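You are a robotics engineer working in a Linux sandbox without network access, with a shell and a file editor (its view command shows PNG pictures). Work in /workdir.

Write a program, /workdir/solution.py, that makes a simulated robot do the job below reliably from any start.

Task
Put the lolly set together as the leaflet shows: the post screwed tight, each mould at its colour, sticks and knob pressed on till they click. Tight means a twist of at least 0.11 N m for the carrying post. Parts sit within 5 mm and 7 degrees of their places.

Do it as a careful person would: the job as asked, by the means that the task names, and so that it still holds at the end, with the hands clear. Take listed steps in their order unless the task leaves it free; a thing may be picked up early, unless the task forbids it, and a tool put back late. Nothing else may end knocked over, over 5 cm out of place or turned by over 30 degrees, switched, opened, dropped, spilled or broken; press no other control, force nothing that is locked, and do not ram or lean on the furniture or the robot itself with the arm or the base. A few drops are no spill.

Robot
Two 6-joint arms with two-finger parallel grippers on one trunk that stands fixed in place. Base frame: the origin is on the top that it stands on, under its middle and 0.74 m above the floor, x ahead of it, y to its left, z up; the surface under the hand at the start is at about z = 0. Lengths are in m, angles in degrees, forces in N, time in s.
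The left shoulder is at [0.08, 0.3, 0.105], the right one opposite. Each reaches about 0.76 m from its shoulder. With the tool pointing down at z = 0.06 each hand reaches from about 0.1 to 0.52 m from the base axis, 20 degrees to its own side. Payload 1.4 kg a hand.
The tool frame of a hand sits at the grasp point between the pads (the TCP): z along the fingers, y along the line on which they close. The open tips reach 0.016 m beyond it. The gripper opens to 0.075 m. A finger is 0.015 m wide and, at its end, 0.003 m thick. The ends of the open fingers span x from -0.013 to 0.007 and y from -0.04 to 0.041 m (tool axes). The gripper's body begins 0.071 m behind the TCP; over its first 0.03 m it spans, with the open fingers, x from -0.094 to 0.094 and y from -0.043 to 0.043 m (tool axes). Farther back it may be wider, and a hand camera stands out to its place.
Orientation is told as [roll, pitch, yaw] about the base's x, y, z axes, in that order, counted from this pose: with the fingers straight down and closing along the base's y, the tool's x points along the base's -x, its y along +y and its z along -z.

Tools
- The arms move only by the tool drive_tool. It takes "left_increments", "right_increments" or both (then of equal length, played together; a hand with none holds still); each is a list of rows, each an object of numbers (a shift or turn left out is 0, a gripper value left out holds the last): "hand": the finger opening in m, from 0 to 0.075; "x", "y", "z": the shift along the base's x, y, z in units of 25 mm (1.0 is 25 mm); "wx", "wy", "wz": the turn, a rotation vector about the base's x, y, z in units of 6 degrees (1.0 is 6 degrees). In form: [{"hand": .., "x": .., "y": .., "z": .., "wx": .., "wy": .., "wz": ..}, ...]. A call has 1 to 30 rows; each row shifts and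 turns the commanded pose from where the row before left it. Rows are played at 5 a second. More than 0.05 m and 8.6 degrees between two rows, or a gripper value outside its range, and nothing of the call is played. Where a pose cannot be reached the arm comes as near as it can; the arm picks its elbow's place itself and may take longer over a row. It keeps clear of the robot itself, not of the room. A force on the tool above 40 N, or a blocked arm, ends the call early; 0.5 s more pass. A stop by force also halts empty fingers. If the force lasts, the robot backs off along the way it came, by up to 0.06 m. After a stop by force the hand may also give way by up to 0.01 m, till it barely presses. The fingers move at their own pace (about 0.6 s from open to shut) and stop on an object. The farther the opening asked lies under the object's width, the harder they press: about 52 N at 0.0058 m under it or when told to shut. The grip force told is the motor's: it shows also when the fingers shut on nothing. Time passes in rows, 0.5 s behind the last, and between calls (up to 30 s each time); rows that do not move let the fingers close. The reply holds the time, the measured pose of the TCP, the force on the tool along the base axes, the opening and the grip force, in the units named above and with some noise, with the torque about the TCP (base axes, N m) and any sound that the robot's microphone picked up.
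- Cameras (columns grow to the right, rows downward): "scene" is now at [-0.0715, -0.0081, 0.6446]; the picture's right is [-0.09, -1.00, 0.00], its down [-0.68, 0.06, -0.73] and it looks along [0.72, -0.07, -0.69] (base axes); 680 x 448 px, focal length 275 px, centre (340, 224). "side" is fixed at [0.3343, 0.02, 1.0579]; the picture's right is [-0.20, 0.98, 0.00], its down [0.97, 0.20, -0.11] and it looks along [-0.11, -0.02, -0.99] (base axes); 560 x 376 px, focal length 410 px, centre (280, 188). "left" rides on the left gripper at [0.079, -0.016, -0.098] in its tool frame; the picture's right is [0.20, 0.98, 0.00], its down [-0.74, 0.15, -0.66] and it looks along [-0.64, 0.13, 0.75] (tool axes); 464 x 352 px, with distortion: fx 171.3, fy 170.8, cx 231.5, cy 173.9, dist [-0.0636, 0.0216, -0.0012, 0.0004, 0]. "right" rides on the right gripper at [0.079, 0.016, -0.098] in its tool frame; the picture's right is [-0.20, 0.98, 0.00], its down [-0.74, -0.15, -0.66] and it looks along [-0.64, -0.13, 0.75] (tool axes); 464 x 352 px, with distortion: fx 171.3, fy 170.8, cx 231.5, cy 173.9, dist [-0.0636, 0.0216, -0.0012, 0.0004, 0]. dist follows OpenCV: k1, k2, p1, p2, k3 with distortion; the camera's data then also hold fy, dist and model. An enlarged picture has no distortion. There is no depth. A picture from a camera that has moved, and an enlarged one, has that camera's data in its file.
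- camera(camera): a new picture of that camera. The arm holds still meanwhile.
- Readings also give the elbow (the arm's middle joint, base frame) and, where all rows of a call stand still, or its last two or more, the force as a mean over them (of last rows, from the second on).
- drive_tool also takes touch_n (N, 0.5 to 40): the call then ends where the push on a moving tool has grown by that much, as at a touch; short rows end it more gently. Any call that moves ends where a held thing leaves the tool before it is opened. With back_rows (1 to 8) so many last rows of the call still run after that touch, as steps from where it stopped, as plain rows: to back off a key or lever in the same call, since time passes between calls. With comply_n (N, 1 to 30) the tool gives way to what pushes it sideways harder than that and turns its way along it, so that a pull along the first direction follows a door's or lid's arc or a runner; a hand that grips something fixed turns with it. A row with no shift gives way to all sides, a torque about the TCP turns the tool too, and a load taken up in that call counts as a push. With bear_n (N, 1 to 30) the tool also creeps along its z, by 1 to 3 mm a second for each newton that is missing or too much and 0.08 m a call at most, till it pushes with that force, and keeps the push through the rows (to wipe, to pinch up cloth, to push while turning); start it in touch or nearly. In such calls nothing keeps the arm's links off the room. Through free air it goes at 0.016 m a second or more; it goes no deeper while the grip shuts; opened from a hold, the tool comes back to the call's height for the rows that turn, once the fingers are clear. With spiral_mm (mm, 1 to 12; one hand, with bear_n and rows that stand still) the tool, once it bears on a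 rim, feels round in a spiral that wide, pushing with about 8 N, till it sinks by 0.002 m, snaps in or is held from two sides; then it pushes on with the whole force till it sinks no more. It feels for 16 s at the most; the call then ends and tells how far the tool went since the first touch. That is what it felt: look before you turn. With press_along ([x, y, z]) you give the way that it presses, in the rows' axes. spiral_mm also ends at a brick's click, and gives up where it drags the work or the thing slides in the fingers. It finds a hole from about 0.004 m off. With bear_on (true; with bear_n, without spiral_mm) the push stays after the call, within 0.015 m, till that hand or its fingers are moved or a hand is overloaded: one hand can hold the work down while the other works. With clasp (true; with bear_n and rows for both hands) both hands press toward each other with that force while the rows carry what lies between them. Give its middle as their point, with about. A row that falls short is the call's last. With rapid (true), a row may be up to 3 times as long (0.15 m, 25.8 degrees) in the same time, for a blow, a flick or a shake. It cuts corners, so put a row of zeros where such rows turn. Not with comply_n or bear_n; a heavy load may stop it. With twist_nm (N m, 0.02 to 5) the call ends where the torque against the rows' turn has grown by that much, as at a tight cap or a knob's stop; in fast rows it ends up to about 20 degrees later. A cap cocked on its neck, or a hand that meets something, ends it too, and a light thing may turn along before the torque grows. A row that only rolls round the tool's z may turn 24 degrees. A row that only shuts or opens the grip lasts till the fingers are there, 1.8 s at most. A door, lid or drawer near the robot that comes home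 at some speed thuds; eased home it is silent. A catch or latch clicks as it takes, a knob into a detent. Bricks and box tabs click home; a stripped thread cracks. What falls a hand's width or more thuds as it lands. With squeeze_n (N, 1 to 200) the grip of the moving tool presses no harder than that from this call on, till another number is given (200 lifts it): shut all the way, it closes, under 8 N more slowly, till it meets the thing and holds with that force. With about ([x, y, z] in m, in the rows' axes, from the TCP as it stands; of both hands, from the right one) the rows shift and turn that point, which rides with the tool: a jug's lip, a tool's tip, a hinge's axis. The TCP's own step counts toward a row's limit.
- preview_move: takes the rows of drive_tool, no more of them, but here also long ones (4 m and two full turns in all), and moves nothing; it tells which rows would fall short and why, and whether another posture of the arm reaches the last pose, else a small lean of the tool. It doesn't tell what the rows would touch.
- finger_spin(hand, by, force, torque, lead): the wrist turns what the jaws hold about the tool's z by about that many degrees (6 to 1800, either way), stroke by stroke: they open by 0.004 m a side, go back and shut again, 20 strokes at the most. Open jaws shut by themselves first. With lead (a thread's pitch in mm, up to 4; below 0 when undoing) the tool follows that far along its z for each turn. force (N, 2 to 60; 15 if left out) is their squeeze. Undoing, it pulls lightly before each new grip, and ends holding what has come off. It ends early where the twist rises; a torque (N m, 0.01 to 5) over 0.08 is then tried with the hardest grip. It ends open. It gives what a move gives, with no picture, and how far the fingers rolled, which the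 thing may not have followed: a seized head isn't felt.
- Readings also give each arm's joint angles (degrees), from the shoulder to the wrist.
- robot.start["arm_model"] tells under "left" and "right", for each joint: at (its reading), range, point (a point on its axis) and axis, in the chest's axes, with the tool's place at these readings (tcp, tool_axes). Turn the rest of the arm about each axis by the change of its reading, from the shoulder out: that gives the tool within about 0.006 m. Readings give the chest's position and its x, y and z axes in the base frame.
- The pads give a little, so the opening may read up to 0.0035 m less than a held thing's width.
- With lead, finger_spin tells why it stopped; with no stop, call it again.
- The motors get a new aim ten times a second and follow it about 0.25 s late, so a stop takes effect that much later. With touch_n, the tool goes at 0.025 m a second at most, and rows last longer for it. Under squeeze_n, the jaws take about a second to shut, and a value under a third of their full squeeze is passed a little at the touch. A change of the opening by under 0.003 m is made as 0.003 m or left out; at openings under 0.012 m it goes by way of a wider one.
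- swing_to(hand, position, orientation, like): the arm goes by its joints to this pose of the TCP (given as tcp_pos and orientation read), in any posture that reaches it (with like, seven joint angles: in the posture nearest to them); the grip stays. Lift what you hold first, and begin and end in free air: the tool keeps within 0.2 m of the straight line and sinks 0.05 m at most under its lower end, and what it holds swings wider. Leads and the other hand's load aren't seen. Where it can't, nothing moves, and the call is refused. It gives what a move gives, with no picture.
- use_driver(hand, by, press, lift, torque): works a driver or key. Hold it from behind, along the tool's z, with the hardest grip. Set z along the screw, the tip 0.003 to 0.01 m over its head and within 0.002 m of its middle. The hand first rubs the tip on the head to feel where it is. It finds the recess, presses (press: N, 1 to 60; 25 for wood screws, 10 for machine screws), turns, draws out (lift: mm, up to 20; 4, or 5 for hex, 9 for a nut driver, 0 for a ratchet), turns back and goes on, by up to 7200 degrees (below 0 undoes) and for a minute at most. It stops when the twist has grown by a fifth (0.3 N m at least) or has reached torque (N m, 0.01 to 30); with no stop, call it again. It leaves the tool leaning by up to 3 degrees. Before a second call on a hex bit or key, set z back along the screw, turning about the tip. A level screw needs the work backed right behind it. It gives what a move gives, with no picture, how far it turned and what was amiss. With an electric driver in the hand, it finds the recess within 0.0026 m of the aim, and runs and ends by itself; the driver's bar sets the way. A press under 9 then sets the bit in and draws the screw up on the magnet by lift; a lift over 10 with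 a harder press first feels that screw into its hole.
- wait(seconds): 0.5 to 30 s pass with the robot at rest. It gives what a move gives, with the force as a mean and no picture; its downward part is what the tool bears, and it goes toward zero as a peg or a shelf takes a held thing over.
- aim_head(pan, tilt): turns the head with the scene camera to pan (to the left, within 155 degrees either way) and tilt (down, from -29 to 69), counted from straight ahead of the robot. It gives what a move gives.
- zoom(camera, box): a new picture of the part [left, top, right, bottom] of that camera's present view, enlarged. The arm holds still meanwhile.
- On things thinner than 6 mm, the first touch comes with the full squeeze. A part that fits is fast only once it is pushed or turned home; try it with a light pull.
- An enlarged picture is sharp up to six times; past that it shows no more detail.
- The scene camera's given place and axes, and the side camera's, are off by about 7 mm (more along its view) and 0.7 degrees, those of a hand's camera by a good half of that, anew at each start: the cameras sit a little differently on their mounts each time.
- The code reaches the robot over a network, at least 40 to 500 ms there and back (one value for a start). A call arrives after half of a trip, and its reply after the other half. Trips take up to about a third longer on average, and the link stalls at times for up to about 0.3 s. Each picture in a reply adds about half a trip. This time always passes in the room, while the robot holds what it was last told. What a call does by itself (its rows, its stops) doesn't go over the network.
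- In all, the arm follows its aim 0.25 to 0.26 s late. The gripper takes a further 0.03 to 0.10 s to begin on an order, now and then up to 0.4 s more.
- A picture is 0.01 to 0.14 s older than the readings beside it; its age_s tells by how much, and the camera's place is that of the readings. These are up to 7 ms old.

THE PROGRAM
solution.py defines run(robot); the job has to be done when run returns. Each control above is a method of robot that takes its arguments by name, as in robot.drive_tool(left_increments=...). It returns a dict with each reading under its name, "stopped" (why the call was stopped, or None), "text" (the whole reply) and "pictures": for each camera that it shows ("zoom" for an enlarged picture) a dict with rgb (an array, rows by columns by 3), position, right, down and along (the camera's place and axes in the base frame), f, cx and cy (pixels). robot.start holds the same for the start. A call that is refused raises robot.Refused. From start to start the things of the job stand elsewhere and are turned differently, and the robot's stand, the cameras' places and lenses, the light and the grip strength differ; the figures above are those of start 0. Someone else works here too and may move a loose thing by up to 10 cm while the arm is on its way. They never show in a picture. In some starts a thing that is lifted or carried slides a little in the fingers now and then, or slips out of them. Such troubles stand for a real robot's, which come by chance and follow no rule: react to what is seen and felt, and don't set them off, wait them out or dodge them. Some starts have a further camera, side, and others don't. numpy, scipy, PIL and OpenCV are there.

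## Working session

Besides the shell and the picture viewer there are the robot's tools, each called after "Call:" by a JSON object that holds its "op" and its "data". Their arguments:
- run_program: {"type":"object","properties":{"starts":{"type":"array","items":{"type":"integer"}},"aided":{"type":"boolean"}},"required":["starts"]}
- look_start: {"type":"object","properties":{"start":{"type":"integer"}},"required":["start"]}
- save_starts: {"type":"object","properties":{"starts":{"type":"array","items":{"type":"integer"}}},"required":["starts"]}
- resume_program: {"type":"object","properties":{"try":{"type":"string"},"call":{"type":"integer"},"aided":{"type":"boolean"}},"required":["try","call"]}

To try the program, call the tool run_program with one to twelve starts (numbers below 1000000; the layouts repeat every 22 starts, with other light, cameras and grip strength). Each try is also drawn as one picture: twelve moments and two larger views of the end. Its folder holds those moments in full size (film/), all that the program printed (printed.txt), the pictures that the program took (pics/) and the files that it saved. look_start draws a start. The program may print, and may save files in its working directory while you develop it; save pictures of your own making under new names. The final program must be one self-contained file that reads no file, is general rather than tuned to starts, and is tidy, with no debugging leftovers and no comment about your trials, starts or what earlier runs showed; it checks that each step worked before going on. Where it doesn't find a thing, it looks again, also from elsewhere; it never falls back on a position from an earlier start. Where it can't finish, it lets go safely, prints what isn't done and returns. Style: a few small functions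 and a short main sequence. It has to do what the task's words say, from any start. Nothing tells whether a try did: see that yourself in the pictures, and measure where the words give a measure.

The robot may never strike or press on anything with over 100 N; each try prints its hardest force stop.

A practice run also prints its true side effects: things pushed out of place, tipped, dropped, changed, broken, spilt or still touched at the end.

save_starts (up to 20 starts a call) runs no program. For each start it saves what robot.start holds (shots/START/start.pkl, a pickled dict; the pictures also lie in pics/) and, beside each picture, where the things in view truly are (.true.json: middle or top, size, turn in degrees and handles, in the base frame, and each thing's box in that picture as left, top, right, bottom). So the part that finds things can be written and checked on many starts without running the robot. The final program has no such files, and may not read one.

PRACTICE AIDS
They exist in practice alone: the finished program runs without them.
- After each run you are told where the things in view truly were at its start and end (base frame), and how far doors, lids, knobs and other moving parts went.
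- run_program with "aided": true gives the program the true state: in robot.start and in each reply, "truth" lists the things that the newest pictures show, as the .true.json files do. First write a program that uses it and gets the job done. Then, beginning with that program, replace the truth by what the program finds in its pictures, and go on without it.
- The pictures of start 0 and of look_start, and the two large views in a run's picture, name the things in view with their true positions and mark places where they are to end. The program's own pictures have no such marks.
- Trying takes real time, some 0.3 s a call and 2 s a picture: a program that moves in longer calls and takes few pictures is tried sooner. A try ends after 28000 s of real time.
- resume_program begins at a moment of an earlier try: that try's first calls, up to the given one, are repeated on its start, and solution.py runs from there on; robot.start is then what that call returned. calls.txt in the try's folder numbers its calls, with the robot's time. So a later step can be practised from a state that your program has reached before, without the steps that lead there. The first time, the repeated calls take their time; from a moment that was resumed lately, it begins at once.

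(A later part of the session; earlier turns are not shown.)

Call:
{"op": "run_program", "data": {"starts": [44,23,24,25,26,27,29,30,33,34,35,36], "aided": true}}

```text
start 44: the program ran to its end; ended at 2680 s after 1004 calls; force stops 0; side effects: none; picture: runs/025_start44/film.png
truly, at the start (base frame, m): lolly stand middle [0.37, 0.03, 0.023], turned 174.0 degrees; red lolly mould middle [0.395, 0.245, 0.049], turned -90.0 degrees; orange lolly mould middle [0.315, 0.17, 0.049], turned -90.0 degrees; yellow lolly mould middle [0.394, 0.319, 0.049], turned -90.0 degrees; green lolly mould middle [0.315, 0.244, 0.049], turned -90.0 degrees; blue lolly mould middle [0.395, 0.171, 0.049], turned -90.0 degrees; purple lolly mould middle [0.314, 0.318, 0.049], turned -90.0 degrees; carrying post middle [0.435, -0.34, 0.072], turned -95.0 degrees; ball knob middle [0.442, -0.25, 0.056], turned -94.0 degrees; red lolly stick middle [0.271, -0.357, 0.056], turned -94.0 degrees; orange lolly stick middle [0.351, -0.363, 0.056], turned -94.0 degrees; yellow lolly stick middle [0.295, -0.126, 0.02], turned 118.0 degrees; green lolly stick middle [0.356, -0.289, 0.056], turned -94.0 degrees; blue lolly stick middle [0.276, -0.283, 0.056], turned -94.0 degrees; purple lolly stick middle [0.362, -0.215, 0.056], turned -94.0 degrees; tall drainer middle [0.361, -0.289, 0.032], turned -94.0 degrees
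truly, at the end (base frame, m): lolly stand middle [0.198, 0.051, 0.023], turned -25.0 degrees; red lolly mould middle [0.149, 0.118, 0.05], turned 155.0 degrees; orange lolly mould middle [0.215, 0.088, 0.05], turned 155.0 degrees; yellow lolly mould middle [0.28, 0.057, 0.05], turned 155.0 degrees; green lolly mould middle [0.116, 0.044, 0.05], turned 155.0 degrees; blue lolly mould middle [0.182, 0.014, 0.05], turned -25.0 degrees; purple lolly mould middle [0.247, -0.016, 0.05], turned -25.0 degrees; carrying post middle [0.198, 0.051, 0.102], turned 113.0 degrees; ball knob middle [0.198, 0.051, 0.182], turned 124.0 degrees; red lolly stick middle [0.149, 0.118, 0.086], turned 156.0 degrees; orange lolly stick middle [0.214, 0.088, 0.086], turned 156.0 degrees; yellow lolly stick middle [0.28, 0.058, 0.086], turned 154.0 degrees; green lolly stick middle [0.117, 0.044, 0.086], turned -25.0 degrees; blue lolly stick middle [0.183, 0.014, 0.086], turned -25.0 degrees; purple lolly stick middle [0.247, -0.016, 0.086], turned -25.0 degrees; coffee beans jar middle [0.4, -0.54, 0.22], turned 90.0 degrees
The lolly set is put together.

start 23: the program ran to its end; ended at 2115 s after 923 calls; force stops 0; side effects: none; picture: runs/025_start23/film.png
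truly, at the start (base frame, m): lolly stand middle [0.388, -0.01, 0.023], turned 101.0 degrees; red lolly mould middle [0.401, 0.262, 0.049], turned -94.0 degrees; orange lolly mould middle [0.316, 0.193, 0.049], turned -94.0 degrees; yellow lolly mould middle [0.405, 0.336, 0.049], turned -94.0 degrees; green lolly mould middle [0.321, 0.267, 0.049], turned -94.0 degrees; blue lolly mould middle [0.396, 0.188, 0.049], turned -94.0 degrees; purple lolly mould middle [0.325, 0.341, 0.049], turned -94.0 degrees; carrying post middle [0.439, -0.333, 0.072], turned -91.0 degrees; ball knob middle [0.441, -0.243, 0.056], turned -91.0 degrees; red lolly stick middle [0.276, -0.359, 0.056], turned -91.0 degrees; orange lolly stick middle [0.356, -0.361, 0.056], turned -91.0 degrees; yellow lolly stick middle [0.279, -0.211, 0.056], turned -91.0 degrees; green lolly stick middle [0.357, -0.287, 0.056], turned -91.0 degrees; blue lolly stick middle [0.277, -0.285, 0.056], turned -91.0 degrees; purple lolly stick middle [0.359, -0.213, 0.056], turned -91.0 degrees; tall drainer middle [0.362, -0.287, 0.032], turned -91.0 degrees
truly, at the end (base frame, m): lolly stand middle [0.308, -0.004, 0.023], turned -41.0 degrees; red lolly mould middle [0.279, 0.074, 0.05], turned 139.0 degrees; orange lolly mould middle [0.334, 0.027, 0.05], turned 139.0 degrees; yellow lolly mould middle [0.388, -0.019, 0.05], turned 139.0 degrees; green lolly mould middle [0.227, 0.012, 0.05], turned -41.0 degrees; blue lolly mould middle [0.281, -0.034, 0.05], turned -40.0 degrees; purple lolly mould middle [0.336, -0.081, 0.05], turned -41.0 degrees; carrying post middle [0.308, -0.004, 0.102], turned -170.0 degrees; ball knob middle [0.308, -0.004, 0.182], turned 82.0 degrees; red lolly stick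 middle [0.278, 0.075, 0.086], turned 139.0 degrees; orange lolly stick middle [0.333, 0.028, 0.086], turned 139.0 degrees; yellow lolly stick middle [0.388, -0.019, 0.086], turned 141.0 degrees; green lolly stick middle [0.228, 0.011, 0.086], turned -41.0 degrees; blue lolly stick middle [0.282, -0.035, 0.086], turned -40.0 degrees; purple lolly stick middle [0.336, -0.081, 0.086], turned -41.0 degrees; coffee beans jar middle [0.4, -0.54, 0.22], turned 90.0 degrees
The lolly set is put together.

start 24: the program ran to its end; ended at 2232 s after 925 calls; force stops 0; side effects: none; picture: runs/025_start24/film.png
truly, at the start (base frame, m): lolly stand middle [0.315, -0.048, 0.023], turned 2.0 degrees; red lolly mould middle [0.389, 0.264, 0.049], turned -91.0 degrees; orange lolly mould middle [0.309, 0.191, 0.049], turned -91.0 degrees; yellow lolly mould middle [0.39, 0.338, 0.049], turned -91.0 degrees; green lolly mould middle [0.309, 0.265, 0.049], turned -91.0 degrees; blue lolly mould middle [0.388, 0.19, 0.049], turned -91.0 degrees; purple lolly mould middle [0.31, 0.339, 0.049], turned -91.0 degrees; carrying post middle [0.438, -0.313, 0.072], turned -98.0 degrees; ball knob middle [0.446, -0.224, 0.056], turned -96.0 degrees; red lolly stick middle [0.273, -0.327, 0.056], turned -96.0 degrees; orange lolly stick middle [0.352, -0.335, 0.056], turned -96.0 degrees; yellow lolly stick middle [0.287, -0.18, 0.056], turned -96.0 degrees; green lolly stick middle [0.359, -0.261, 0.056], turned -96.0 degrees; blue lolly stick middle [0.28, -0.253, 0.056], turned -96.0 degrees; purple lolly stick middle [0.367, -0.187, 0.056], turned -96.0 degrees; tall drainer middle [0.364, -0.262, 0.032], turned -96.0 degrees
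truly, at the end (base frame, m): lolly stand middle [0.26, 0.012, 0.023], turned -36.0 degrees; red lolly mould middle [0.225, 0.087, 0.05], turned 144.0 degrees; orange lolly mould middle [0.284, 0.044, 0.05], turned 144.0 degrees; yellow lolly mould middle [0.342, 0.002, 0.05], turned 144.0 degrees; green lolly mould middle [0.178, 0.022, 0.05], turned -38.0 degrees; blue lolly mould middle [0.237, -0.021, 0.05], turned -36.0 degrees; purple lolly mould middle [0.294, -0.063, 0.05], turned -36.0 degrees; carrying post middle [0.26, 0.012, 0.102], turned -124.0 degrees; ball knob middle [0.26, 0.012, 0.182], turned 165.0 degrees; red lolly stick middle [0.225, 0.087, 0.086], turned 145.0 degrees; orange lolly stick middle [0.284, 0.044, 0.086], turned 145.0 degrees; yellow lolly stick middle [0.341, 0.002, 0.086], turned 144.0 degrees; green lolly stick middle [0.178, 0.022, 0.086], turned -39.0 degrees; blue lolly stick middle [0.237, -0.021, 0.086], turned -36.0 degrees; purple lolly stick middle [0.295, -0.064, 0.086], turned -35.0 degrees; coffee beans jar middle [0.4, -0.54, 0.22], turned 90.0 degrees
The lolly set is put together.

start 25: the program ran to its end; ended at 806 s after 343 calls; force stops 0; side effects: none; picture: runs/025_start25/film.png
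truly, at the start (base frame, m): lolly stand middle [0.366, 0.015, 0.023], turned 177.0 degrees; red lolly mould middle [0.392, 0.265, 0.049], turned -94.0 degrees; orange lolly mould middle [0.308, 0.197, 0.049], turned -94.0 degrees; yellow lolly mould middle [0.397, 0.339, 0.049], turned -94.0 degrees; green lolly mould middle [0.312, 0.27, 0.049], turned -94.0 degrees; blue lolly mould middle [0.387, 0.191, 0.049], turned -94.0 degrees; purple lolly mould middle [0.317, 0.344, 0.049], turned -94.0 degrees; carrying post middle [0.45, -0.304, 0.072], turned -88.0 degrees; ball knob middle [0.447, -0.214, 0.056], turned -88.0 degrees; red lolly stick middle [0.246, -0.398, 0.02], turned -11.0 degrees; orange lolly stick middle [0.368, -0.335, 0.056], turned -88.0 degrees; yellow lolly stick middle [0.283, -0.19, 0.056], turned -88.0 degrees; green lolly stick middle [0.365, -0.261, 0.056], turned -88.0 degrees; blue lolly stick middle [0.285, -0.264, 0.056], turned -88.0 degrees; purple lolly stick middle [0.363, -0.187, 0.056], turned -88.0 degrees; tall drainer middle [0.37, -0.261, 0.032], turned -88.0 degrees
truly, at the end (base frame, m): lolly stand middle [0.366, 0.014, 0.023], turned 168.0 degrees; red lolly mould middle [0.392, 0.265, 0.049], turned -94.0 degrees; orange lolly mould middle [0.308, 0.197, 0.049], turned -94.0 degrees; yellow lolly mould middle [0.397, 0.339, 0.049], turned -94.0 degrees; green lolly mould middle [0.312, 0.27, 0.049], turned -94.0 degrees; blue lolly mould middle [0.387, 0.191, 0.049], turned -94.0 degrees; purple lolly mould middle [0.317, 0.344, 0.049], turned -94.0 degrees; carrying post middle [0.366, 0.014, 0.102], turned -88.0 degrees; ball knob middle [0.446, -0.214, 0.056], turned -88.0 degrees; red lolly stick middle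 [0.246, -0.398, 0.02], turned -11.0 degrees; orange lolly stick middle [0.367, -0.335, 0.056], turned -88.0 degrees; yellow lolly stick middle [0.283, -0.189, 0.056], turned -88.0 degrees; green lolly stick middle [0.365, -0.261, 0.056], turned -88.0 degrees; blue lolly stick middle [0.285, -0.263, 0.056], turned -88.0 degrees; purple lolly stick middle [0.363, -0.187, 0.056], turned -88.0 degrees; nutcracker lever middle [0.22, -0.584, 0.369], turned to -0.0 degrees (shut 0.0, open 87.0)
truly, parts that move: nutcracker lever turns from 0 (shut) to 87 (open) degrees: -0 at the start, -0 to -0 on the way, -0 at the end
Looking again, because there is no way to take the knob anywhere
Looking again, because there is no way to take the knob anywhere
Looking again, because there is no way to take the knob anywhere
Looking again, because there is no way to take the knob anywhere
Looking again, because there is no way to take the knob anywhere
Looking again, because there is no way to take the knob anywhere
Looking again, because there is no way to take the knob anywhere
Looking again, because there is no way to take the knob anywhere
Looking again, because there is no way to take the knob anywhere
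Looking again, because there is no way to take the knob anywhere
Looking again, because there is no way to take the knob anywhere
Looking again, because there is no way to take the knob anywhere
too many troubles

start 26: the program ran to its end; ended at 2359 s after 1009 calls; force stops 0; side effects: none; picture: runs/025_start26/film.png
truly, at the start (base frame, m): lolly stand middle [0.382, 0.003, 0.023], turned -159.0 degrees; red lolly mould middle [0.402, 0.243, 0.049], turned -88.0 degrees; orange lolly mould middle [0.325, 0.166, 0.049], turned -88.0 degrees; yellow lolly mould middle [0.399, 0.317, 0.049], turned -88.0 degrees; green lolly mould middle [0.322, 0.24, 0.049], turned -88.0 degrees; blue lolly mould middle [0.405, 0.169, 0.049], turned -88.0 degrees; purple lolly mould middle [0.276, 0.263, 0.044], turned -87.0 degrees; carrying post middle [0.414, -0.334, 0.072], turned -104.0 degrees; ball knob middle [0.436, -0.247, 0.056], turned -104.0 degrees; red lolly stick middle [0.249, -0.323, 0.056], turned -104.0 degrees; orange lolly stick middle [0.326, -0.342, 0.056], turned -104.0 degrees; yellow lolly stick middle [0.284, -0.179, 0.056], turned -104.0 degrees; green lolly stick middle [0.344, -0.271, 0.056], turned -104.0 degrees; blue lolly stick middle [0.267, -0.251, 0.056], turned -104.0 degrees; purple lolly stick middle [0.362, -0.199, 0.056], turned -104.0 degrees; tall drainer middle [0.349, -0.272, 0.032], turned -104.0 degrees
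truly, at the end (base frame, m): lolly stand middle [0.26, 0.032, 0.023], turned -30.0 degrees; red lolly mould middle [0.218, 0.103, 0.05], turned 150.0 degrees; orange lolly mould middle [0.28, 0.067, 0.05], turned 150.0 degrees; yellow lolly mould middle [0.342, 0.03, 0.05], turned 150.0 degrees; green lolly mould middle [0.177, 0.033, 0.05], turned -30.0 degrees; blue lolly mould middle [0.24, -0.002, 0.05], turned -30.0 degrees; purple lolly mould middle [0.302, -0.039, 0.05], turned -30.0 degrees; carrying post middle [0.26, 0.032, 0.102], turned 61.0 degrees; ball knob middle [0.26, 0.032, 0.182], turned 13.0 degrees; red lolly stick middle [0.218, 0.103, 0.086], turned 150.0 degrees; orange lolly stick middle [0.279, 0.067, 0.086], turned 150.0 degrees; yellow lolly stick middle [0.342, 0.03, 0.086], turned 149.0 degrees; green lolly stick middle [0.177, 0.033, 0.086], turned -30.0 degrees; blue lolly stick middle [0.24, -0.003, 0.086], turned -30.0 degrees; purple lolly stick middle [0.302, -0.039, 0.086], turned -31.0 degrees; coffee beans jar middle [0.4, -0.54, 0.22], turned 90.0 degrees
Looking again, because the knob is not where it was
The lolly set is put together.

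start 27: the program ran to its end; ended at 1826 s after 713 calls; force stops 0; side effects: none; picture: runs/025_start27/film.png
truly, at the start (base frame, m): lolly stand middle [0.326, -0.056, 0.023], turned 4.0 degrees; red lolly mould middle [0.346, 0.169, 0.049], turned -92.0 degrees; orange lolly mould middle [0.263, 0.097, 0.049], turned -92.0 degrees; yellow lolly mould middle [0.348, 0.243, 0.049], turned -92.0 degrees; green lolly mould middle [0.266, 0.171, 0.049], turned -92.0 degrees; blue lolly mould middle [0.343, 0.095, 0.049], turned -92.0 degrees; purple lolly mould middle [0.268, 0.245, 0.049], turned -92.0 degrees; carrying post middle [0.398, -0.36, 0.072], turned -90.0 degrees; ball knob middle [0.398, -0.27, 0.056], turned -90.0 degrees; red lolly stick middle [0.149, -0.414, 0.02], turned -118.0 degrees; orange lolly stick middle [0.315, -0.389, 0.056], turned -90.0 degrees; yellow lolly stick middle [0.235, -0.241, 0.056], turned -90.0 degrees; green lolly stick middle [0.315, -0.315, 0.056], turned -90.0 degrees; blue lolly stick middle [0.235, -0.315, 0.056], turned -90.0 degrees; purple lolly stick middle [0.315, -0.241, 0.056], turned -90.0 degrees; tall drainer middle [0.32, -0.315, 0.032], turned -90.0 degrees
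truly, at the end (base frame, m): lolly stand middle [0.22, -0.044, 0.023], turned 157.0 degrees; red lolly mould middle [0.271, -0.11, 0.05], turned -23.0 degrees; orange lolly mould middle [0.204, -0.082, 0.05], turned -23.0 degrees; yellow lolly mould middle [0.138, -0.053, 0.05], turned -23.0 degrees; green lolly mould middle [0.265, 0.171, 0.049], turned -92.0 degrees; blue lolly mould middle [0.343, 0.095, 0.049], turned -92.0 degrees; purple lolly mould middle [0.267, 0.245, 0.049], turned -92.0 degrees; carrying post middle [0.22, -0.044, 0.102], turned 71.0 degrees; ball knob middle [0.22, -0.044, 0.182], turned 110.0 degrees; red lolly stick middle [0.149, -0.414, 0.02], turned -118.0 degrees; orange lolly stick middle [0.205, -0.082, 0.086], turned -22.0 degrees; yellow lolly stick middle [0.138, -0.053, 0.086], turned -24.0 degrees; green lolly stick middle [0.314, -0.315, 0.056], turned -90.0 degrees; blue lolly stick middle [0.234, -0.315, 0.056], turned -90.0 degrees; purple lolly stick middle [0.314, -0.241, 0.056], turned -90.0 degrees; tall drainer middle [0.319, -0.315, 0.032], turned -90.0 degrees
Looking again, because the red stick is not where it was
Looking again, because the red stick is not where it was
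Looking again, because the red stick is not where it was
Looking again, because the red stick is not where it was
Looking again, because the red stick is not where it was
Looking again, because the red stick is not where it was
Looking again, because the red stick is not where it was
Looking again, because the red stick is not where it was
Looking again, because the red stick is not where it was
Looking again, because the red stick is not where it was
Looking again, because the red stick is not where it was
Looking again, because the red stick is not where it was
too many troubles

start 29: the program ran to its end; ended at 2730 s after 1227 calls; force stops 0; side effects: ls mould green is still touched; picture: runs/025_start29/film.png
truly, at the start (base frame, m): lolly stand middle [0.311, -0.021, 0.023], turned -175.0 degrees; red lolly mould middle [0.388, 0.226, 0.049], turned -80.0 degrees; orange lolly mould middle [0.322, 0.139, 0.049], turned -80.0 degrees; yellow lolly mould middle [0.374, 0.299, 0.049], turned -80.0 degrees; green lolly mould middle [0.309, 0.212, 0.049], turned -80.0 degrees; blue lolly mould middle [0.401, 0.153, 0.049], turned -80.0 degrees; purple lolly mould middle [0.275, 0.37, 0.044], turned -52.0 degrees; carrying post middle [0.426, -0.329, 0.072], turned -99.0 degrees; ball knob middle [0.44, -0.24, 0.056], turned -99.0 degrees; red lolly stick middle [0.261, -0.334, 0.056], turned -99.0 degrees; orange lolly stick middle [0.34, -0.346, 0.056], turned -99.0 degrees; yellow lolly stick middle [0.283, -0.187, 0.056], turned -99.0 degrees; green lolly stick middle [0.351, -0.272, 0.056], turned -99.0 degrees; blue lolly stick middle [0.272, -0.261, 0.056], turned -99.0 degrees; purple lolly stick middle [0.362, -0.199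, 0.056], turned -99.0 degrees; tall drainer middle [0.356, -0.273, 0.032], turned -99.0 degrees
truly, at the end (base frame, m): lolly stand middle [0.252, -0.029, 0.023], turned -150.0 degrees; red lolly mould middle [0.335, -0.028, 0.05], turned 30.0 degrees; orange lolly mould middle [0.272, -0.064, 0.05], turned 30.0 degrees; yellow lolly mould middle [0.21, -0.1, 0.05], turned 30.0 degrees; green lolly mould middle [0.297, 0.036, 0.095], turned -145.0 degrees; blue lolly mould middle [0.232, 0.005, 0.05], turned -150.0 degrees; purple lolly mould middle [0.169, -0.031, 0.05], turned -150.0 degrees; carrying post middle [0.252, -0.029, 0.102], turned -58.0 degrees; ball knob middle [0.252, -0.029, 0.182], turned -88.0 degrees; red lolly stick middle [0.335, -0.028, 0.086], turned 31.0 degrees; orange lolly stick middle [0.272, -0.064, 0.086], turned 30.0 degrees; yellow lolly stick middle [0.211, -0.1, 0.086], turned 31.0 degrees; green lolly stick middle [0.35, -0.273, 0.056], turned -99.0 degrees; blue lolly stick middle [0.271, -0.26, 0.056], turned -99.0 degrees; purple lolly stick middle [0.362, -0.199, 0.056], turned -99.0 degrees; low drainer middle [0.345, 0.216, 0.007], turned -80.0 degrees
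Looking again, because the blue mould does not come down where it should
Looking again, because the blue mould does not come down where it should
Looking again, because the blue mould does not come down where it should
Looking again, because the green mould is not where it was
Looking again, because the green mould is not where it was
Looking again, because the green mould has shifted in the fingers
Looking again, because the green mould has shifted in the fingers
Looking again, because the green mould has shifted in the fingers
Looking again, because the green mould has shifted in the fingers
Looking again, because the green mould has shifted in the fingers
Looking again, because the green mould has shifted in the fingers
Looking again, because the green mould has shifted in the fingers
too many troubles

start 30: the program ran to its end; ended at 2482 s after 986 calls; force stops 0; side effects: none; picture: runs/025_start30/film.png
truly, at the start (base frame, m): lolly stand middle [0.338, 0.002, 0.023], turned -91.0 degrees; red lolly mould middle [0.4, 0.245, 0.049], turned -90.0 degrees; orange lolly mould middle [0.32, 0.171, 0.049], turned -90.0 degrees; yellow lolly mould middle [0.4, 0.319, 0.049], turned -90.0 degrees; green lolly mould middle [0.32, 0.245, 0.049], turned -90.0 degrees; blue lolly mould middle [0.4, 0.171, 0.049], turned -90.0 degrees; purple lolly mould middle [0.276, 0.365, 0.044], turned 68.0 degrees; carrying post middle [0.427, -0.324, 0.072], turned -100.0 degrees; ball knob middle [0.443, -0.236, 0.056], turned -100.0 degrees; red lolly stick middle [0.262, -0.324, 0.056], turned -100.0 degrees; orange lolly stick middle [0.341, -0.338, 0.056], turned -100.0 degrees; yellow lolly stick middle [0.288, -0.178, 0.056], turned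 -100.0 degrees; green lolly stick middle [0.354, -0.265, 0.056], turned -100.0 degrees; blue lolly stick middle [0.275, -0.251, 0.056], turned -100.0 degrees; purple lolly stick middle [0.367, -0.192, 0.056], turned -100.0 degrees; tall drainer middle [0.359, -0.266, 0.032], turned -100.0 degrees
truly, at the end (base frame, m): lolly stand middle [0.267, 0.04, 0.023], turned -30.0 degrees; red lolly mould middle [0.225, 0.111, 0.05], turned 150.0 degrees; orange lolly mould middle [0.288, 0.075, 0.05], turned 150.0 degrees; yellow lolly mould middle [0.349, 0.039, 0.05], turned 151.0 degrees; green lolly mould middle [0.185, 0.04, 0.05], turned -30.0 degrees; blue lolly mould middle [0.247, 0.005, 0.05], turned -29.0 degrees; purple lolly mould middle [0.311, -0.031, 0.05], turned 151.0 degrees; carrying post middle [0.267, 0.04, 0.102], turned 17.0 degrees; ball knob middle [0.267, 0.04, 0.182], turned 8.0 degrees; red lolly stick middle [0.225, 0.111, 0.086], turned 151.0 degrees; orange lolly stick middle [0.288, 0.075, 0.086], turned 152.0 degrees; yellow lolly stick middle [0.35, 0.039, 0.086], turned 151.0 degrees; green lolly stick middle [0.186, 0.04, 0.086], turned -30.0 degrees; blue lolly stick middle [0.247, 0.006, 0.086], turned -29.0 degrees; purple lolly stick middle [0.311, -0.031, 0.086], turned -29.0 degrees; nutcracker lever middle [0.22, -0.584, 0.369], turned to -0.0 degrees (shut 0.0, open 87.0)
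truly, parts that move: nutcracker lever turns from 0 (shut) to 87 (open) degrees: -0 at the start, -0 to -0 on the way, -0 at the end
The lolly set is put together.

start 33: the program ran to its end; ended at 1926 s after 779 calls; force stops 0; side effects: none; picture: runs/025_start33/film.png
truly, at the start (base frame, m): lolly stand middle [0.328, -0.055, 0.023], turned 73.0 degrees; red lolly mould middle [0.35, 0.195, 0.049], turned -90.0 degrees; orange lolly mould middle [0.27, 0.121, 0.049], turned -90.0 degrees; yellow lolly mould middle [0.374, 0.32, 0.044], turned 174.0 degrees; green lolly mould middle [0.224, 0.226, 0.044], turned -98.0 degrees; blue lolly mould middle [0.35, 0.121, 0.049], turned -90.0 degrees; purple lolly mould middle [0.27, 0.269, 0.049], turned -90.0 degrees; carrying post middle [0.398, -0.36, 0.072], turned -90.0 degrees; ball knob middle [0.398, -0.27, 0.056], turned -90.0 degrees; red lolly stick middle [0.16, -0.415, 0.02], turned -111.0 degrees; orange lolly stick middle [0.315, -0.389, 0.056], turned -90.0 degrees; yellow lolly stick middle [0.235, -0.241, 0.056], turned -90.0 degrees; green lolly stick middle [0.315, -0.315, 0.056], turned -90.0 degrees; blue lolly stick middle [0.235, -0.315, 0.056], turned -90.0 degrees; purple lolly stick middle [0.315, -0.241, 0.056], turned -90.0 degrees; tall drainer middle [0.32, -0.315, 0.032], turned -90.0 degrees
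truly, at the end (base frame, m): lolly stand middle [0.331, -0.033, 0.023], turned 135.0 degrees; red lolly mould middle [0.354, -0.113, 0.05], turned -45.0 degrees; orange lolly mould middle [0.302, -0.062, 0.05], turned -45.0 degrees; yellow lolly mould middle [0.252, -0.011, 0.05], turned 134.0 degrees; green lolly mould middle [0.224, 0.226, 0.044], turned -98.0 degrees; blue lolly mould middle [0.347, 0.13, 0.049], turned -91.0 degrees; purple lolly mould middle [0.269, 0.28, 0.049], turned -91.0 degrees; carrying post middle [0.331, -0.033, 0.102], turned 51.0 degrees; ball knob middle [0.331, -0.033, 0.182], turned 19.0 degrees; red lolly stick middle [0.16, -0.415, 0.02], turned -111.0 degrees; orange lolly stick middle [0.302, -0.061, 0.086], turned -45.0 degrees; yellow lolly stick middle [0.252, -0.01, 0.086], turned -45.0 degrees; green lolly stick middle [0.315, -0.315, 0.056], turned -90.0 degrees; blue lolly stick middle [0.235, -0.315, 0.056], turned -90.0 degrees; purple lolly stick middle [0.315, -0.241, 0.056], turned -90.0 degrees; tall drainer middle [0.32, -0.315, 0.032], turned -90.0 degrees
Looking again, because the knob is not where it was
Looking again, because the right arm was held up: out of reach
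Looking again, because the right arm was held up: out of reach
Looking again, because the right arm was held up: out of reach
Looking again, because the right arm was held up: out of reach
Looking again, because the right arm was held up: out of reach
Looking again, because the right arm was held up: out of reach
Looking again, because the right arm was held up: out of reach
Looking again, because the right arm was held up: out of reach
Looking again, because the right arm was held up: out of reach
Looking again, because the right arm was held up: out of reach
Looking again, because the right arm was held up: out of reach
too many troubles

start 34: the program ran to its end; ended at 2372 s after 992 calls; force stops 0; side effects: none; picture: runs/025_start34/film.png
truly, at the start (base frame, m): lolly stand middle [0.393, -0.015, 0.023], turned 96.0 degrees; red lolly mould middle [0.4, 0.245, 0.049], turned -90.0 degrees; orange lolly mould middle [0.278, 0.208, 0.044], turned -91.0 degrees; yellow lolly mould middle [0.4, 0.319, 0.049], turned -90.0 degrees; green lolly mould middle [0.32, 0.245, 0.049], turned -90.0 degrees; blue lolly mould middle [0.4, 0.171, 0.049], turned -90.0 degrees; purple lolly mould middle [0.32, 0.319, 0.049], turned -90.0 degrees; carrying post middle [0.448, -0.31, 0.072], turned -90.0 degrees; ball knob middle [0.448, -0.22, 0.056], turned -90.0 degrees; red lolly stick middle [0.285, -0.339, 0.056], turned -90.0 degrees; orange lolly stick middle [0.365, -0.339, 0.056], turned -90.0 degrees; yellow lolly stick middle [0.196, -0.131, 0.02], turned -59.0 degrees; green lolly stick middle [0.365, -0.265, 0.056], turned -90.0 degrees; blue lolly stick middle [0.285, -0.265, 0.056], turned -90.0 degrees; purple lolly stick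 middle [0.365, -0.191, 0.056], turned -90.0 degrees; tall drainer middle [0.37, -0.265, 0.032], turned -90.0 degrees
truly, at the end (base frame, m): lolly stand middle [0.267, -0.001, 0.023], turned -43.0 degrees; red lolly mould middle [0.242, 0.078, 0.05], turned 136.0 degrees; orange lolly mould middle [0.294, 0.028, 0.05], turned 137.0 degrees; yellow lolly mould middle [0.346, -0.022, 0.05], turned 137.0 degrees; green lolly mould middle [0.187, 0.019, 0.05], turned -44.0 degrees; blue lolly mould middle [0.239, -0.03, 0.05], turned -44.0 degrees; purple lolly mould middle [0.291, -0.08, 0.05], turned -44.0 degrees; carrying post middle [0.267, -0.001, 0.102], turned -174.0 degrees; ball knob middle [0.267, -0.001, 0.182], turned 155.0 degrees; red lolly stick middle [0.241, 0.079, 0.086], turned 137.0 degrees; orange lolly stick middle [0.293, 0.029, 0.086], turned 137.0 degrees; yellow lolly stick middle [0.346, -0.022, 0.086], turned -43.0 degrees; green lolly stick middle [0.187, 0.019, 0.086], turned -45.0 degrees; blue lolly stick middle [0.239, -0.031, 0.086], turned -44.0 degrees; purple lolly stick middle [0.292, -0.081, 0.086], turned -44.0 degrees; coffee beans jar middle [0.4, -0.54, 0.22], turned 90.0 degrees
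The lolly set is put together.

start 35: the program ran to its end; ended at 816 s after 355 calls; force stops 0; side effects: none; picture: runs/025_start35/film.png
truly, at the start (base frame, m): lolly stand middle [0.325, -0.046, 0.023], turned -32.0 degrees; red lolly mould middle [0.351, 0.213, 0.049], turned -94.0 degrees; orange lolly mould middle [0.267, 0.144, 0.049], turned -94.0 degrees; yellow lolly mould middle [0.356, 0.286, 0.049], turned -94.0 degrees; green lolly mould middle [0.271, 0.217, 0.049], turned -94.0 degrees; blue lolly mould middle [0.347, 0.139, 0.049], turned -94.0 degrees; purple lolly mould middle [0.276, 0.291, 0.049], turned -94.0 degrees; carrying post middle [0.396, -0.342, 0.072], turned -89.0 degrees; ball knob middle [0.395, -0.252, 0.056], turned -89.0 degrees; red lolly stick middle [0.147, -0.422, 0.02], turned -104.0 degrees; orange lolly stick middle [0.314, -0.372, 0.056], turned -89.0 degrees; yellow lolly stick middle [0.231, -0.226, 0.056], turned -89.0 degrees; green lolly stick middle [0.312, -0.298, 0.056], turned -89.0 degrees; blue lolly stick middle [0.232, -0.3, 0.056], turned -89.0 degrees; purple lolly stick middle [0.311, -0.224, 0.056], turned -89.0 degrees; tall drainer middle [0.317, -0.298, 0.032], turned -89.0 degrees
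truly, at the end (base frame, m): lolly stand middle [0.324, -0.048, 0.023], turned -33.0 degrees; red lolly mould middle [0.351, 0.213, 0.049], turned -94.0 degrees; orange lolly mould middle [0.267, 0.144, 0.049], turned -94.0 degrees; yellow lolly mould middle [0.356, 0.286, 0.049], turned -94.0 degrees; green lolly mould middle [0.271, 0.217, 0.049], turned -94.0 degrees; blue lolly mould middle [0.347, 0.139, 0.049], turned -94.0 degrees; purple lolly mould middle [0.276, 0.291, 0.049], turned -94.0 degrees; carrying post middle [0.324, -0.048, 0.102], turned -29.0 degrees; ball knob middle [0.377, -0.211, 0.056], turned -13.0 degrees; red lolly stick middle [0.147, -0.422, 0.02], turned -104.0 degrees; orange lolly stick middle [0.313, -0.372, 0.056], turned -89.0 degrees; yellow lolly stick middle [0.231, -0.226, 0.056], turned -89.0 degrees; green lolly stick middle [0.312, -0.298, 0.056], turned -89.0 degrees; blue lolly stick middle [0.232, -0.3, 0.056], turned -89.0 degrees; purple lolly stick middle [0.311, -0.224, 0.056], turned -89.0 degrees; coffee beans jar middle [0.35, -0.59, 0.22], turned 90.0 degrees
Looking again, because the knob is not where it was
Looking again, because the knob is not where it was
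Looking again, because the knob is not where it was
Looking again, because the knob is not where it was
Looking again, because the knob is not where it was
Looking again, because there is no way to take the knob anywhere
Looking again, because there is no way to take the knob anywhere
Looking again, because there is no way to take the knob anywhere
Looking again, because there is no way to take the knob anywhere
Looking again, because there is no way to take the knob anywhere
Looking again, because there is no way to take the knob anywhere
Looking again, because there is no way to take the knob anywhere
too many troubles

start 36: the program ran to its end; ended at 1023 s after 447 calls; force stops 0; side effects: none; picture: runs/025_start36/film.png
truly, at the start (base frame, m): lolly stand middle [0.335, 0.013, 0.023], turned -100.0 degrees; red lolly mould middle [0.399, 0.267, 0.049], turned -94.0 degrees; orange lolly mould middle [0.314, 0.199, 0.049], turned -94.0 degrees; yellow lolly mould middle [0.405, 0.34, 0.049], turned -94.0 degrees; green lolly mould middle [0.319, 0.272, 0.049], turned -94.0 degrees; blue lolly mould middle [0.394, 0.193, 0.049], turned -94.0 degrees; purple lolly mould middle [0.325, 0.346, 0.049], turned -94.0 degrees; carrying post middle [0.448, -0.31, 0.072], turned -90.0 degrees; ball knob middle [0.448, -0.22, 0.056], turned -90.0 degrees; red lolly stick middle [0.285, -0.339, 0.056], turned -90.0 degrees; orange lolly stick middle [0.365, -0.339, 0.056], turned -90.0 degrees; yellow lolly stick middle [0.227, -0.142, 0.02], turned -79.0 degrees; green lolly stick middle [0.365, -0.265, 0.056], turned -90.0 degrees; blue lolly stick middle [0.285, -0.265, 0.056], turned -90.0 degrees; purple lolly stick middle [0.365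, -0.191, 0.056], turned -90.0 degrees; tall drainer middle [0.37, -0.265, 0.032], turned -90.0 degrees
truly, at the end (base frame, m): lolly stand middle [0.327, 0.038, 0.03], turned 50.0 degrees; red lolly mould middle [0.399, 0.267, 0.049], turned -94.0 degrees; orange lolly mould middle [0.314, 0.199, 0.049], turned -94.0 degrees; yellow lolly mould middle [0.405, 0.341, 0.049], turned -94.0 degrees; green lolly mould middle [0.32, 0.273, 0.049], turned -94.0 degrees; blue lolly mould middle [0.394, 0.193, 0.049], turned -94.0 degrees; purple lolly mould middle [0.325, 0.346, 0.049], turned -94.0 degrees; carrying post middle [0.327, 0.034, 0.109], turned 146.0 degrees; ball knob middle [0.327, 0.029, 0.189], turned 116.0 degrees; red lolly stick middle [0.285, -0.339, 0.056], turned -90.0 degrees; orange lolly stick middle [0.365, -0.339, 0.056], turned -90.0 degrees; yellow lolly stick middle [0.227, -0.142, 0.02], turned -79.0 degrees; green lolly stick middle [0.365, -0.265, 0.056], turned -90.0 degrees; blue lolly stick middle [0.285, -0.265, 0.056], turned -90.0 degrees; purple lolly stick middle [0.365, -0.191, 0.056], turned -90.0 degrees; coffee beans jar middle [0.4, -0.54, 0.22], turned 90.0 degrees
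Looking again, because the yellow mould is not where it was
Looking again, because the yellow mould is not where it was
Looking again, because the yellow mould is not where it was
Looking again, because there is no way to take the knob anywhere
Looking again, because there is no way to take the knob anywhere
Looking again, because there is no way to take the knob anywhere
Looking again, because there is no way to take the knob anywhere
Looking again, because there is no way to take the knob anywhere
Looking again, because there is no way to take the knob anywhere
Looking again, because there is no way to take the knob anywhere
Looking again, because there is no way to take the knob anywhere
Looking again, because there is no way to take the knob anywhere
too many troubles
```

```bash
cd /workdir; cat /tmp/m1.txt | cut -c1-330; cat lg.sh; grep -E "locate|LOCATE" runs/025_start25/log.txt | head -20 | cut -c1-190; grep -n "knob" runs/025_start25/log.txt | head -8 | cut -c1-200
```

```text
11 cpu 49s sim 1632s calls 593 pp:r20 pp:r20 kk:r25 ym:l30 om:l45 rm:l20 |(348 -55 y148 t0) kk:r40 ys:r20 os:r45 |(208 -35 y-167 t0) kk:r30 pm:l30 bm:l50 gm:l20 |(348 -55 y-62 t0) kk:l40 ps:r20 bs:l75 bs:r45 gs:r20 
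   The lolly set is put together.
17 cpu 56s sim 1833s calls 663 pp:r25 pp:l25 kk:r25 |(285 -12 y36 t0) kk:l40 ym:l35 om:l50 rm:l35 |(265 28 y148 t0) kk:r40 kk:l30 ys:r20 os:r45 rs:r20 |(245 -42 y-152 t0) kk:l40 pm:l35 bm:l50 gm:l35 |(265 28 y-32 t0) kk:r40 kk:l30 ps:r20 bs:r45 gs:r20 
   The lolly set is put together.
18 cpu 139s sim 1883s calls 678 pp:r30 pp:l30 kk:r35 |(225 -26 y26 t0) kk:l40 kk:r30 ym:l35 om:l50 rm:l35 |(235 34 y153 t0) kk:r35 kk:l30 ys:r20 os:r45 rs:r20 |(225 -26 y-154 t0) kk:r35 pm:l35 bm:l50 gm:l35 |(235 34 y-27 t0) kk:r35 kk:l30 ps:r20 bs:r45 gs:r20 
   The lolly set is put together.
19 cpu 43s sim 1725s calls 630 pp:r25 pp:r25 kk:r30 |(319 5 y40 t0) kk:l40 kk:l35 ym:l35 om:l50 rm:l35 |(319 -5 y137 t0) kk:l40 ys:r20 os:r45 rs:r20 |(319 5 y-140 t0) kk:l40 pm:l35 bm:l50 gm:l35 |(319 -5 y-42 t0) kk:l40 ps:r20 bs:r45 gs:r20 
   The lolly set is put together.
20 cpu 40s sim 1690s calls 619 pp:r45 pp:r30 kk:r45 kk:l35 ym:l35 om:l50 rm:l35 |(308 0 y142 t0) kk:r40 ys:r20 os:r45 rs:r20 |(308 -0 y-143 t0) kk:l40 pm:l35 bm:l50 gm:l35 |(308 0 y-38 t0) kk:l40 ps:r20 bs:r50 gs:r20 
   The lolly set is put together.
21 cpu 34s sim 1674s calls 612 pp:r35 pp:r20 kk:r25 ym:l35 om:l45 rm:l20 ys:r25 os:r45 rs:r25 |(243 -43 y-152 t0) kk:r40 pm:l35 bm:l50 gm:l30 |(233 37 y-25 t0) kk:r40 kk:l30 ps:r20 bs:r45 gs:r20 
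   The lolly set is put together.
#!/bin/bash
# lg.sh run_start nth-trouble before after
f=runs/$1/log.txt; n=$(grep -n "TROUBLE" $f | sed -n "${2}p" | cut -d: -f1); sed -n "$((n-$3)),$((n+$4))p" $f | sed 's/  */ /g; s/\[ /[/g' | cut -c1-${5:-190}
  16.9 #11 fit locate 3.9s stand pic 1 share 0.74 n 382/516 moved [-0.0 0.7 0.2 | -0.0 -0.6 -0.0] vs truth [7.7 -3.6 0.3 | 0.0 -1.0 0.3]
  16.9 #14 fit locate 2.3s low rack pic 2 share 0.82 n 84/103 moved [0.4 -0.0 0.0 | 0.0 0.0 -0.1] vs truth 
  16.9 #16 LOCATE failed tall rack 4 (370.0 -261.0 0.0 y-88.0 t0.0)
  16.9 #18 fit locate 6.7s post pic 5 share 0.78 n 120/153 moved [-8.0 4.7 -0.0 | 0.0 -0.0 -1.8] vs truth [3.2 -3.9 -0.0 | -0.0 -0.1 119.8]
  16.9 #19 fit locate 16.2s knob pic 6 share 0.61 n 64/105 moved [-4.5 2.2 -0.0 | 0.0 -0.0 4.1] vs truth [43.1 -19.9 -40.1 | 101.0 -18.5 123.8]
  16.9 #20 fit locate 4.8s yellow mould pic 7 share 1.00 n 164/164 moved [-1.2 -1.1 -0.1 | -0.1 -0.0 2.2] vs truth [1.5 -3.6 -0.0 | -0.0 0.1 179.7]
  16.9 #21 fit locate 4.0s orange mould pic 8 share 0.96 n 159/165 moved [-1.2 -0.9 -0.0 | -0.0 -0.0 1.0] vs truth [1.5 -4.4 -0.1 | 0.1 0.0 -179.7]
  16.9 #22 fit locate 4.0s red mould pic 9 share 0.96 n 159/165 moved [-1.0 -0.9 -0.1 | -0.1 -0.0 3.9] vs truth [1.9 -3.5 -0.1 | -0.1 0.1 179.8]
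  16.9 #23 fit locate 7.9s yellow stick pic 10 share 0.63 n 106/168 moved [7.1 -4.3 -11.4 | -0.0 0.6 -16.1] vs truth [11.1 -8.4 -11.9 | -0.9 0.1 -178.5]
  16.9 #24 fit locate 7.0s orange stick pic 11 share 0.68 n 123/181 moved [-0.4 -0.1 -0.0 | 0.1 0.1 -7.1] vs truth [3.2 -4.8 -0.5 | -0.1 0.2 -178.6]
  16.9 #25 fit locate 6.4s red stick pic 12 share 0.99 n 187/189 moved [-0.1 0.2 -0.1 | 0.1 0.1 -0.1] vs truth [2.9 -4.7 -0.3 | 0.1 0.1 -0.3]
  16.9 #26 fit locate 4.6s purple mould pic 13 share 0.99 n 163/164 moved [-1.0 -1.1 -0.0 | 0.0 0.1 0.9] vs truth [1.5 -3.5 -0.0 | 0.1 -0.0 179.7]
  16.9 #27 fit locate 4.4s blue mould pic 14 share 0.53 n 73/137 moved [-3.7 -1.8 5.6 | 20.1 16.7 -1.5] vs truth [21.3 4.9 -17.6 | -111.4 4.8 -91.8]
  16.9 #28 fit locate 3.9s green mould pic 15 share 0.95 n 156/165 moved [-1.0 -1.0 -0.0 | -0.1 -0.0 1.5] vs truth [2.0 -3.6 -0.0 | -0.1 0.2 180.0]
  16.9 #29 fit locate 5.2s purple stick pic 16 share 0.68 n 121/178 moved [0.2 -0.1 -0.0 | 0.1 0.1 1.7] vs truth [3.1 -4.5 -0.5 | -0.2 0.1 -179.6]
  16.9 #30 fit locate 4.5s blue stick pic 17 share 0.70 n 119/169 moved [0.3 -0.2 -0.0 | 0.1 0.1 -1.3] vs truth [3.6 -4.3 -0.5 | -0.1 0.2 -179.2]
  16.9 #31 fit locate 5.3s green stick pic 18 share 0.68 n 122/179 moved [0.1 -0.2 -0.0 | 0.1 0.1 -2.0] vs truth [3.6 -4.6 -0.5 | -0.2 0.2 -179.1]
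 729.0 #300 LOCATE failed tall rack 4 (370.0 -261.0 0.0 y-88.0 t0.0)
 729.0 #305 LOCATE failed tall rack 4 (370.0 -261.0 0.0 y-88.0 t0.0)
 729.0 #310 LOCATE failed tall rack 4 (370.0 -261.0 0.0 y-88.0 t0.0)
11:  16.9 #19 fit locate 16.2s knob pic 6 share 0.61 n 64/105 moved [-4.5 2.2 -0.0 | 0.0 -0.0 4.1] vs truth [43.1 -19.9 -40.1 | 101.0 -18.5 123.8]
173: 712.5 #292 > FETCH  knob
174: 712.5 #292 > BEST_WAYSTATION  knob []
175: 712.5 #292 TROUBLE in best_waystation there is no way to take the knob anywhere
186: 729.0 #300 > FETCH  knob
187: 729.0 #300 > BEST_WAYSTATION  knob []
188: 729.0 #300 TROUBLE in best_waystation there is no way to take the knob anywhere
197: 729.0 #305 > FETCH  knob
```

```bash
cd /workdir; for s in 35 26 33; do echo == $s; grep -n "knob" runs/025_start$s/log.txt | head -22 | cut -c1-190; done
```

```text
== 35
11:  16.1 #18 fit locate 15.2s knob pic 6 share 0.67 n 74/111 moved [0.1 -0.1 0.0 | -0.0 0.0 0.7] vs truth [28.0 -18.6 -40.1 | 98.6 -23.1 121.3]
171: 620.5 #275 > FETCH  knob
172: 620.5 #275 > TAKE  knob right tilt100 w34 cost7.3
174: 637.0 #281 fit hand5 knob pic 30 share 0.04 n 4/98 moved [-9.1 9.3 -1.5 | 0.0 -0.0 -3.7] vs truth [36.9 -50.4 -41.5 | 76.1 32.2 59.9]
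175: 637.0 #281 TROUBLE in take the knob is not where it was
189: 648.2 #290 fit locate 4.6s knob pic 39 share 0.74 n 78/105 moved [-0.1 0.3 0.0 | -0.0 0.0 1.8] vs truth [22.0 -12.2 -33.5 | 0.0 0.0 14.5]
191: 648.2 #290 > FETCH  knob
192: 648.2 #290 > TAKE  knob right tilt25 w34 cost0.5
194: 663.1 #293 fit hand5 knob pic 40 share 0.22 n 24/110 moved [12.2 -5.2 2.1 | 0.1 0.2 -0.6] vs truth [34.3 -17.4 -31.4 | 0.1 0.2 14.0]
195: 663.1 #293 TROUBLE in take the knob is not where it was
209: 674.8 #302 fit locate 5.9s knob pic 49 share 0.75 n 79/105 moved [-9.5 2.3 -0.3 | -0.4 0.6 4.3] vs truth [22.1 -12.0 -33.8 | -0.3 0.6 17.4]
211: 674.8 #302 > FETCH  knob
212: 674.8 #302 > TAKE  knob right tilt25 w34 cost1.0
214: 690.1 #305 fit hand5 knob pic 50 share 0.26 n 29/110 moved [14.0 -2.8 1.7 | 0.2 0.0 -0.8] vs truth [36.1 -14.8 -32.2 | -0.1 0.6 16.6]
215: 690.1 #305 TROUBLE in take the knob is not where it was
229: 701.8 #314 fit locate 5.7s knob pic 59 share 0.76 n 80/105 moved [-7.8 2.3 -1.9 | -0.5 0.7 4.9] vs truth [23.5 -12.6 -35.4 | -0.4 0.8 18.1]
231: 701.8 #314 > FETCH  knob
232: 701.8 #314 > TAKE  knob right tilt30 w34 cost1.7
234: 717.3 #317 fit hand5 knob pic 60 share 0.21 n 23/111 moved [5.8 10.0 -0.6 | -0.1 0.0 1.3] vs truth [29.3 -2.5 -36.0 | -0.5 0.8 19.3]
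235: 717.3 #317 TROUBLE in take the knob is not where it was
248: 729.1 #325 fit locate 4.9s knob pic 68 share 0.73 n 69/95 moved [-9.4 2.9 0.0 | -0.0 0.0 0.5] vs truth [-3.2 -3.7 -6.1 | 68.9 54.3 84.5]
250: 729.1 #325 > FETCH  knob
== 26
10:  14.6 #17 fit locate 15.1s knob pic 5 share 0.94 n 100/106 moved [-0.3 -0.5 0.0 | 0.0 0.0 -0.7] vs truth [1.2 -2.4 0.5 | 0.0 0.0 103.7]
172: 582.4 #289 > FETCH  knob
173: 582.4 #289 > TAKE  knob right tilt30 w34 cost1.1
176: 598.4 #295 fit hand5 knob pic 29 share 0.06 n 7/110 moved [9.8 -1.8 1.6 | 0.1 0.1 0.6] vs truth [29.0 61.9 2.1 | 0.1 -0.0 112.2]
177: 598.4 #295 TROUBLE in take the knob is not where it was
185: 608.3 #302 fit locate 4.7s knob pic 32 share 0.92 n 96/104 moved [0.2 -0.2 0.0 | 0.0 -0.0 -1.2] vs truth [1.0 -2.0 0.5 | 0.0 -0.0 111.6]
187: 608.3 #302 > FETCH  knob
188: 608.3 #302 > TAKE  knob right tilt35 w34 cost1.1
190: 619.4 #305 fit hand1 knob pic 33 share 0.89 n 98/110 moved [1.1 0.9 -0.3 | -0.2 0.5 -4.0] vs truth [2.2 -1.1 0.2 | 0.3 0.4 107.6]
193: 626.0 #308 fit hand1 knob pic 34 share 0.98 n 105/107 moved [-0.0 0.1 0.2 | -0.1 -0.0 -0.3] vs truth [2.2 -1.0 0.4 | 0.2 0.5 107.3]
195: 637.0 #313 fit hand1 knob pic 35 share 0.92 n 71/77 moved [-0.7 -1.0 0.9 | 0.0 -0.3 -0.0] vs truth [1.7 -2.3 0.6 | 0.4 0.3 107.3]
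196: 637.0 #313 > DELIVER  right:knob
198: 637.0 #314 > INSERT  right:knob
200: 646.1 #318 fit hand1 knob pic 37 share 0.99 n 76/77 moved [0.2 0.4 -0.4 | -0.3 0.6 0.0] vs truth [2.6 -1.3 -0.3 | -0.7 0.2 -49.8]
202: 646.1 #319 > LOWER right:knob (380.6 6.0 158.6 y-172.0 t0.1) 0.0110 0.0080
205: 663.3 #325 > SINK right:knob (379.8 5.7 184.9 y-149.5 t144.6) 0
209: 671.4 #328 > SINK right:knob (379.8 5.7 184.9 y-149.5 t144.6) 2.5000
213: 676.1 #330 > PRESS_HOME right:knob (379.8 5.7 184.9 y-149.5 t144.6)
216: 690.2 #333 > LET_GO  right:knob
218: 699.5 #338 fit hand1 knob pic 39 share 0.93 n 88/95 moved [1.7 -1.5 -0.7 | -0.3 -0.1 0.6] vs truth [3.5 -2.0 -1.1 | -0.2 -0.2 -48.6]
225: 699.5 #338 > TAKE  knob left tilt40 w34 cost0.0
228: 720.4 #344 fit hand1 knob pic 40 share 0.94 n 106/113 moved [0.6 -1.0 -0.1 | 0.1 0.6 -2.1] vs truth [3.3 -2.9 -1.0 | -0.1 0.6 -44.9]
== 33
11:  15.2 #17 fit locate 13.4s knob pic 6 share 0.96 n 92/96 moved [0.0 -0.6 0.0 | 0.0 -0.0 -2.4] vs truth [0.8 -0.6 -0.3 | 0.0 0.4 -2.3]
186: 652.6 #310 > FETCH  knob
187: 652.6 #310 > TAKE  knob right tilt25 w34 cost0.8
189: 666.3 #316 fit hand1 knob pic 36 share 0.92 n 82/89 moved [-1.4 -0.2 -0.3 | -0.2 -0.1 0.9] vs truth [-0.7 -0.9 -0.5 | -0.1 0.3 -1.5]
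192: 672.6 #319 fit hand1 knob pic 37 share 0.98 n 85/87 moved [0.5 -0.5 -0.5 | 0.0 -0.0 0.2] vs truth [-0.1 -1.4 -1.1 | -0.1 0.3 -1.3]
194: 684.2 #324 fit hand1 knob pic 38 share 0.87 n 72/83 moved [0.7 0.3 0.8 | 0.2 0.5 0.0] vs truth [-0.4 -0.4 -1.8 | 0.1 1.2 -1.0]
195: 684.2 #324 > DELIVER  right:knob
197: 684.2 #325 > INSERT  right:knob
199: 692.9 #329 fit hand1 knob pic 40 share 0.97 n 86/89 moved [0.2 0.4 -0.1 | -0.3 0.3 0.0] vs truth [1.3 -0.4 -1.2 | 0.2 0.2 111.9]
201: 692.9 #330 > LOWER right:knob (326.1 -58.2 158.6 y62.5 t0.0) 0.0110 0.0080
204: 704.8 #334 > SINK right:knob (324.2 -60.6 184.9 y-139.9 t154.0) 0
209: 715.5 #338 > SINK right:knob (324.2 -60.6 184.9 y-139.9 t154.0) 2.5000
212: 718.0 #339 > PRESS_HOME right:knob (324.2 -60.6 184.9 y-139.9 t154.0)
215: 732.3 #342 > LET_GO  right:knob
217: 741.9 #347 fit hand1 knob pic 42 share 0.93 n 85/91 moved [-0.8 0.5 0.1 | 0.1 -0.2 -0.9] vs truth [-0.1 -0.1 -1.6 | 0.1 -0.3 110.3]
399:1280.1 #564 > TAKE  knob left tilt40 w34 cost0.0
401:1301.4 #570 fit hand1 knob pic 64 share 0.98 n 112/114 moved [-0.4 -0.5 0.6 | 0.4 0.2 0.8] vs truth [-1.4 -1.8 -0.5 | 0.5 -0.3 118.6]
404:1307.8 #573 fit hand1 knob pic 65 share 0.90 n 96/107 moved [-0.0 -0.0 -0.0 | -0.0 0.1 0.2] vs truth [-1.4 -1.8 -0.5 | 0.6 -0.2 118.8]
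408:1337.0 #582 > LET_GO  left:knob
410:1346.0 #587 fit hand3 knob pic 66 share 0.28 n 31/110 moved [-2.2 -4.4 -2.5 | -0.4 -0.1 -0.5] vs truth [-3.7 -4.4 11.5 | -2.2 1.2 116.0]
411:1346.0 #587 TROUBLE in let_go the knob is not where it was
```

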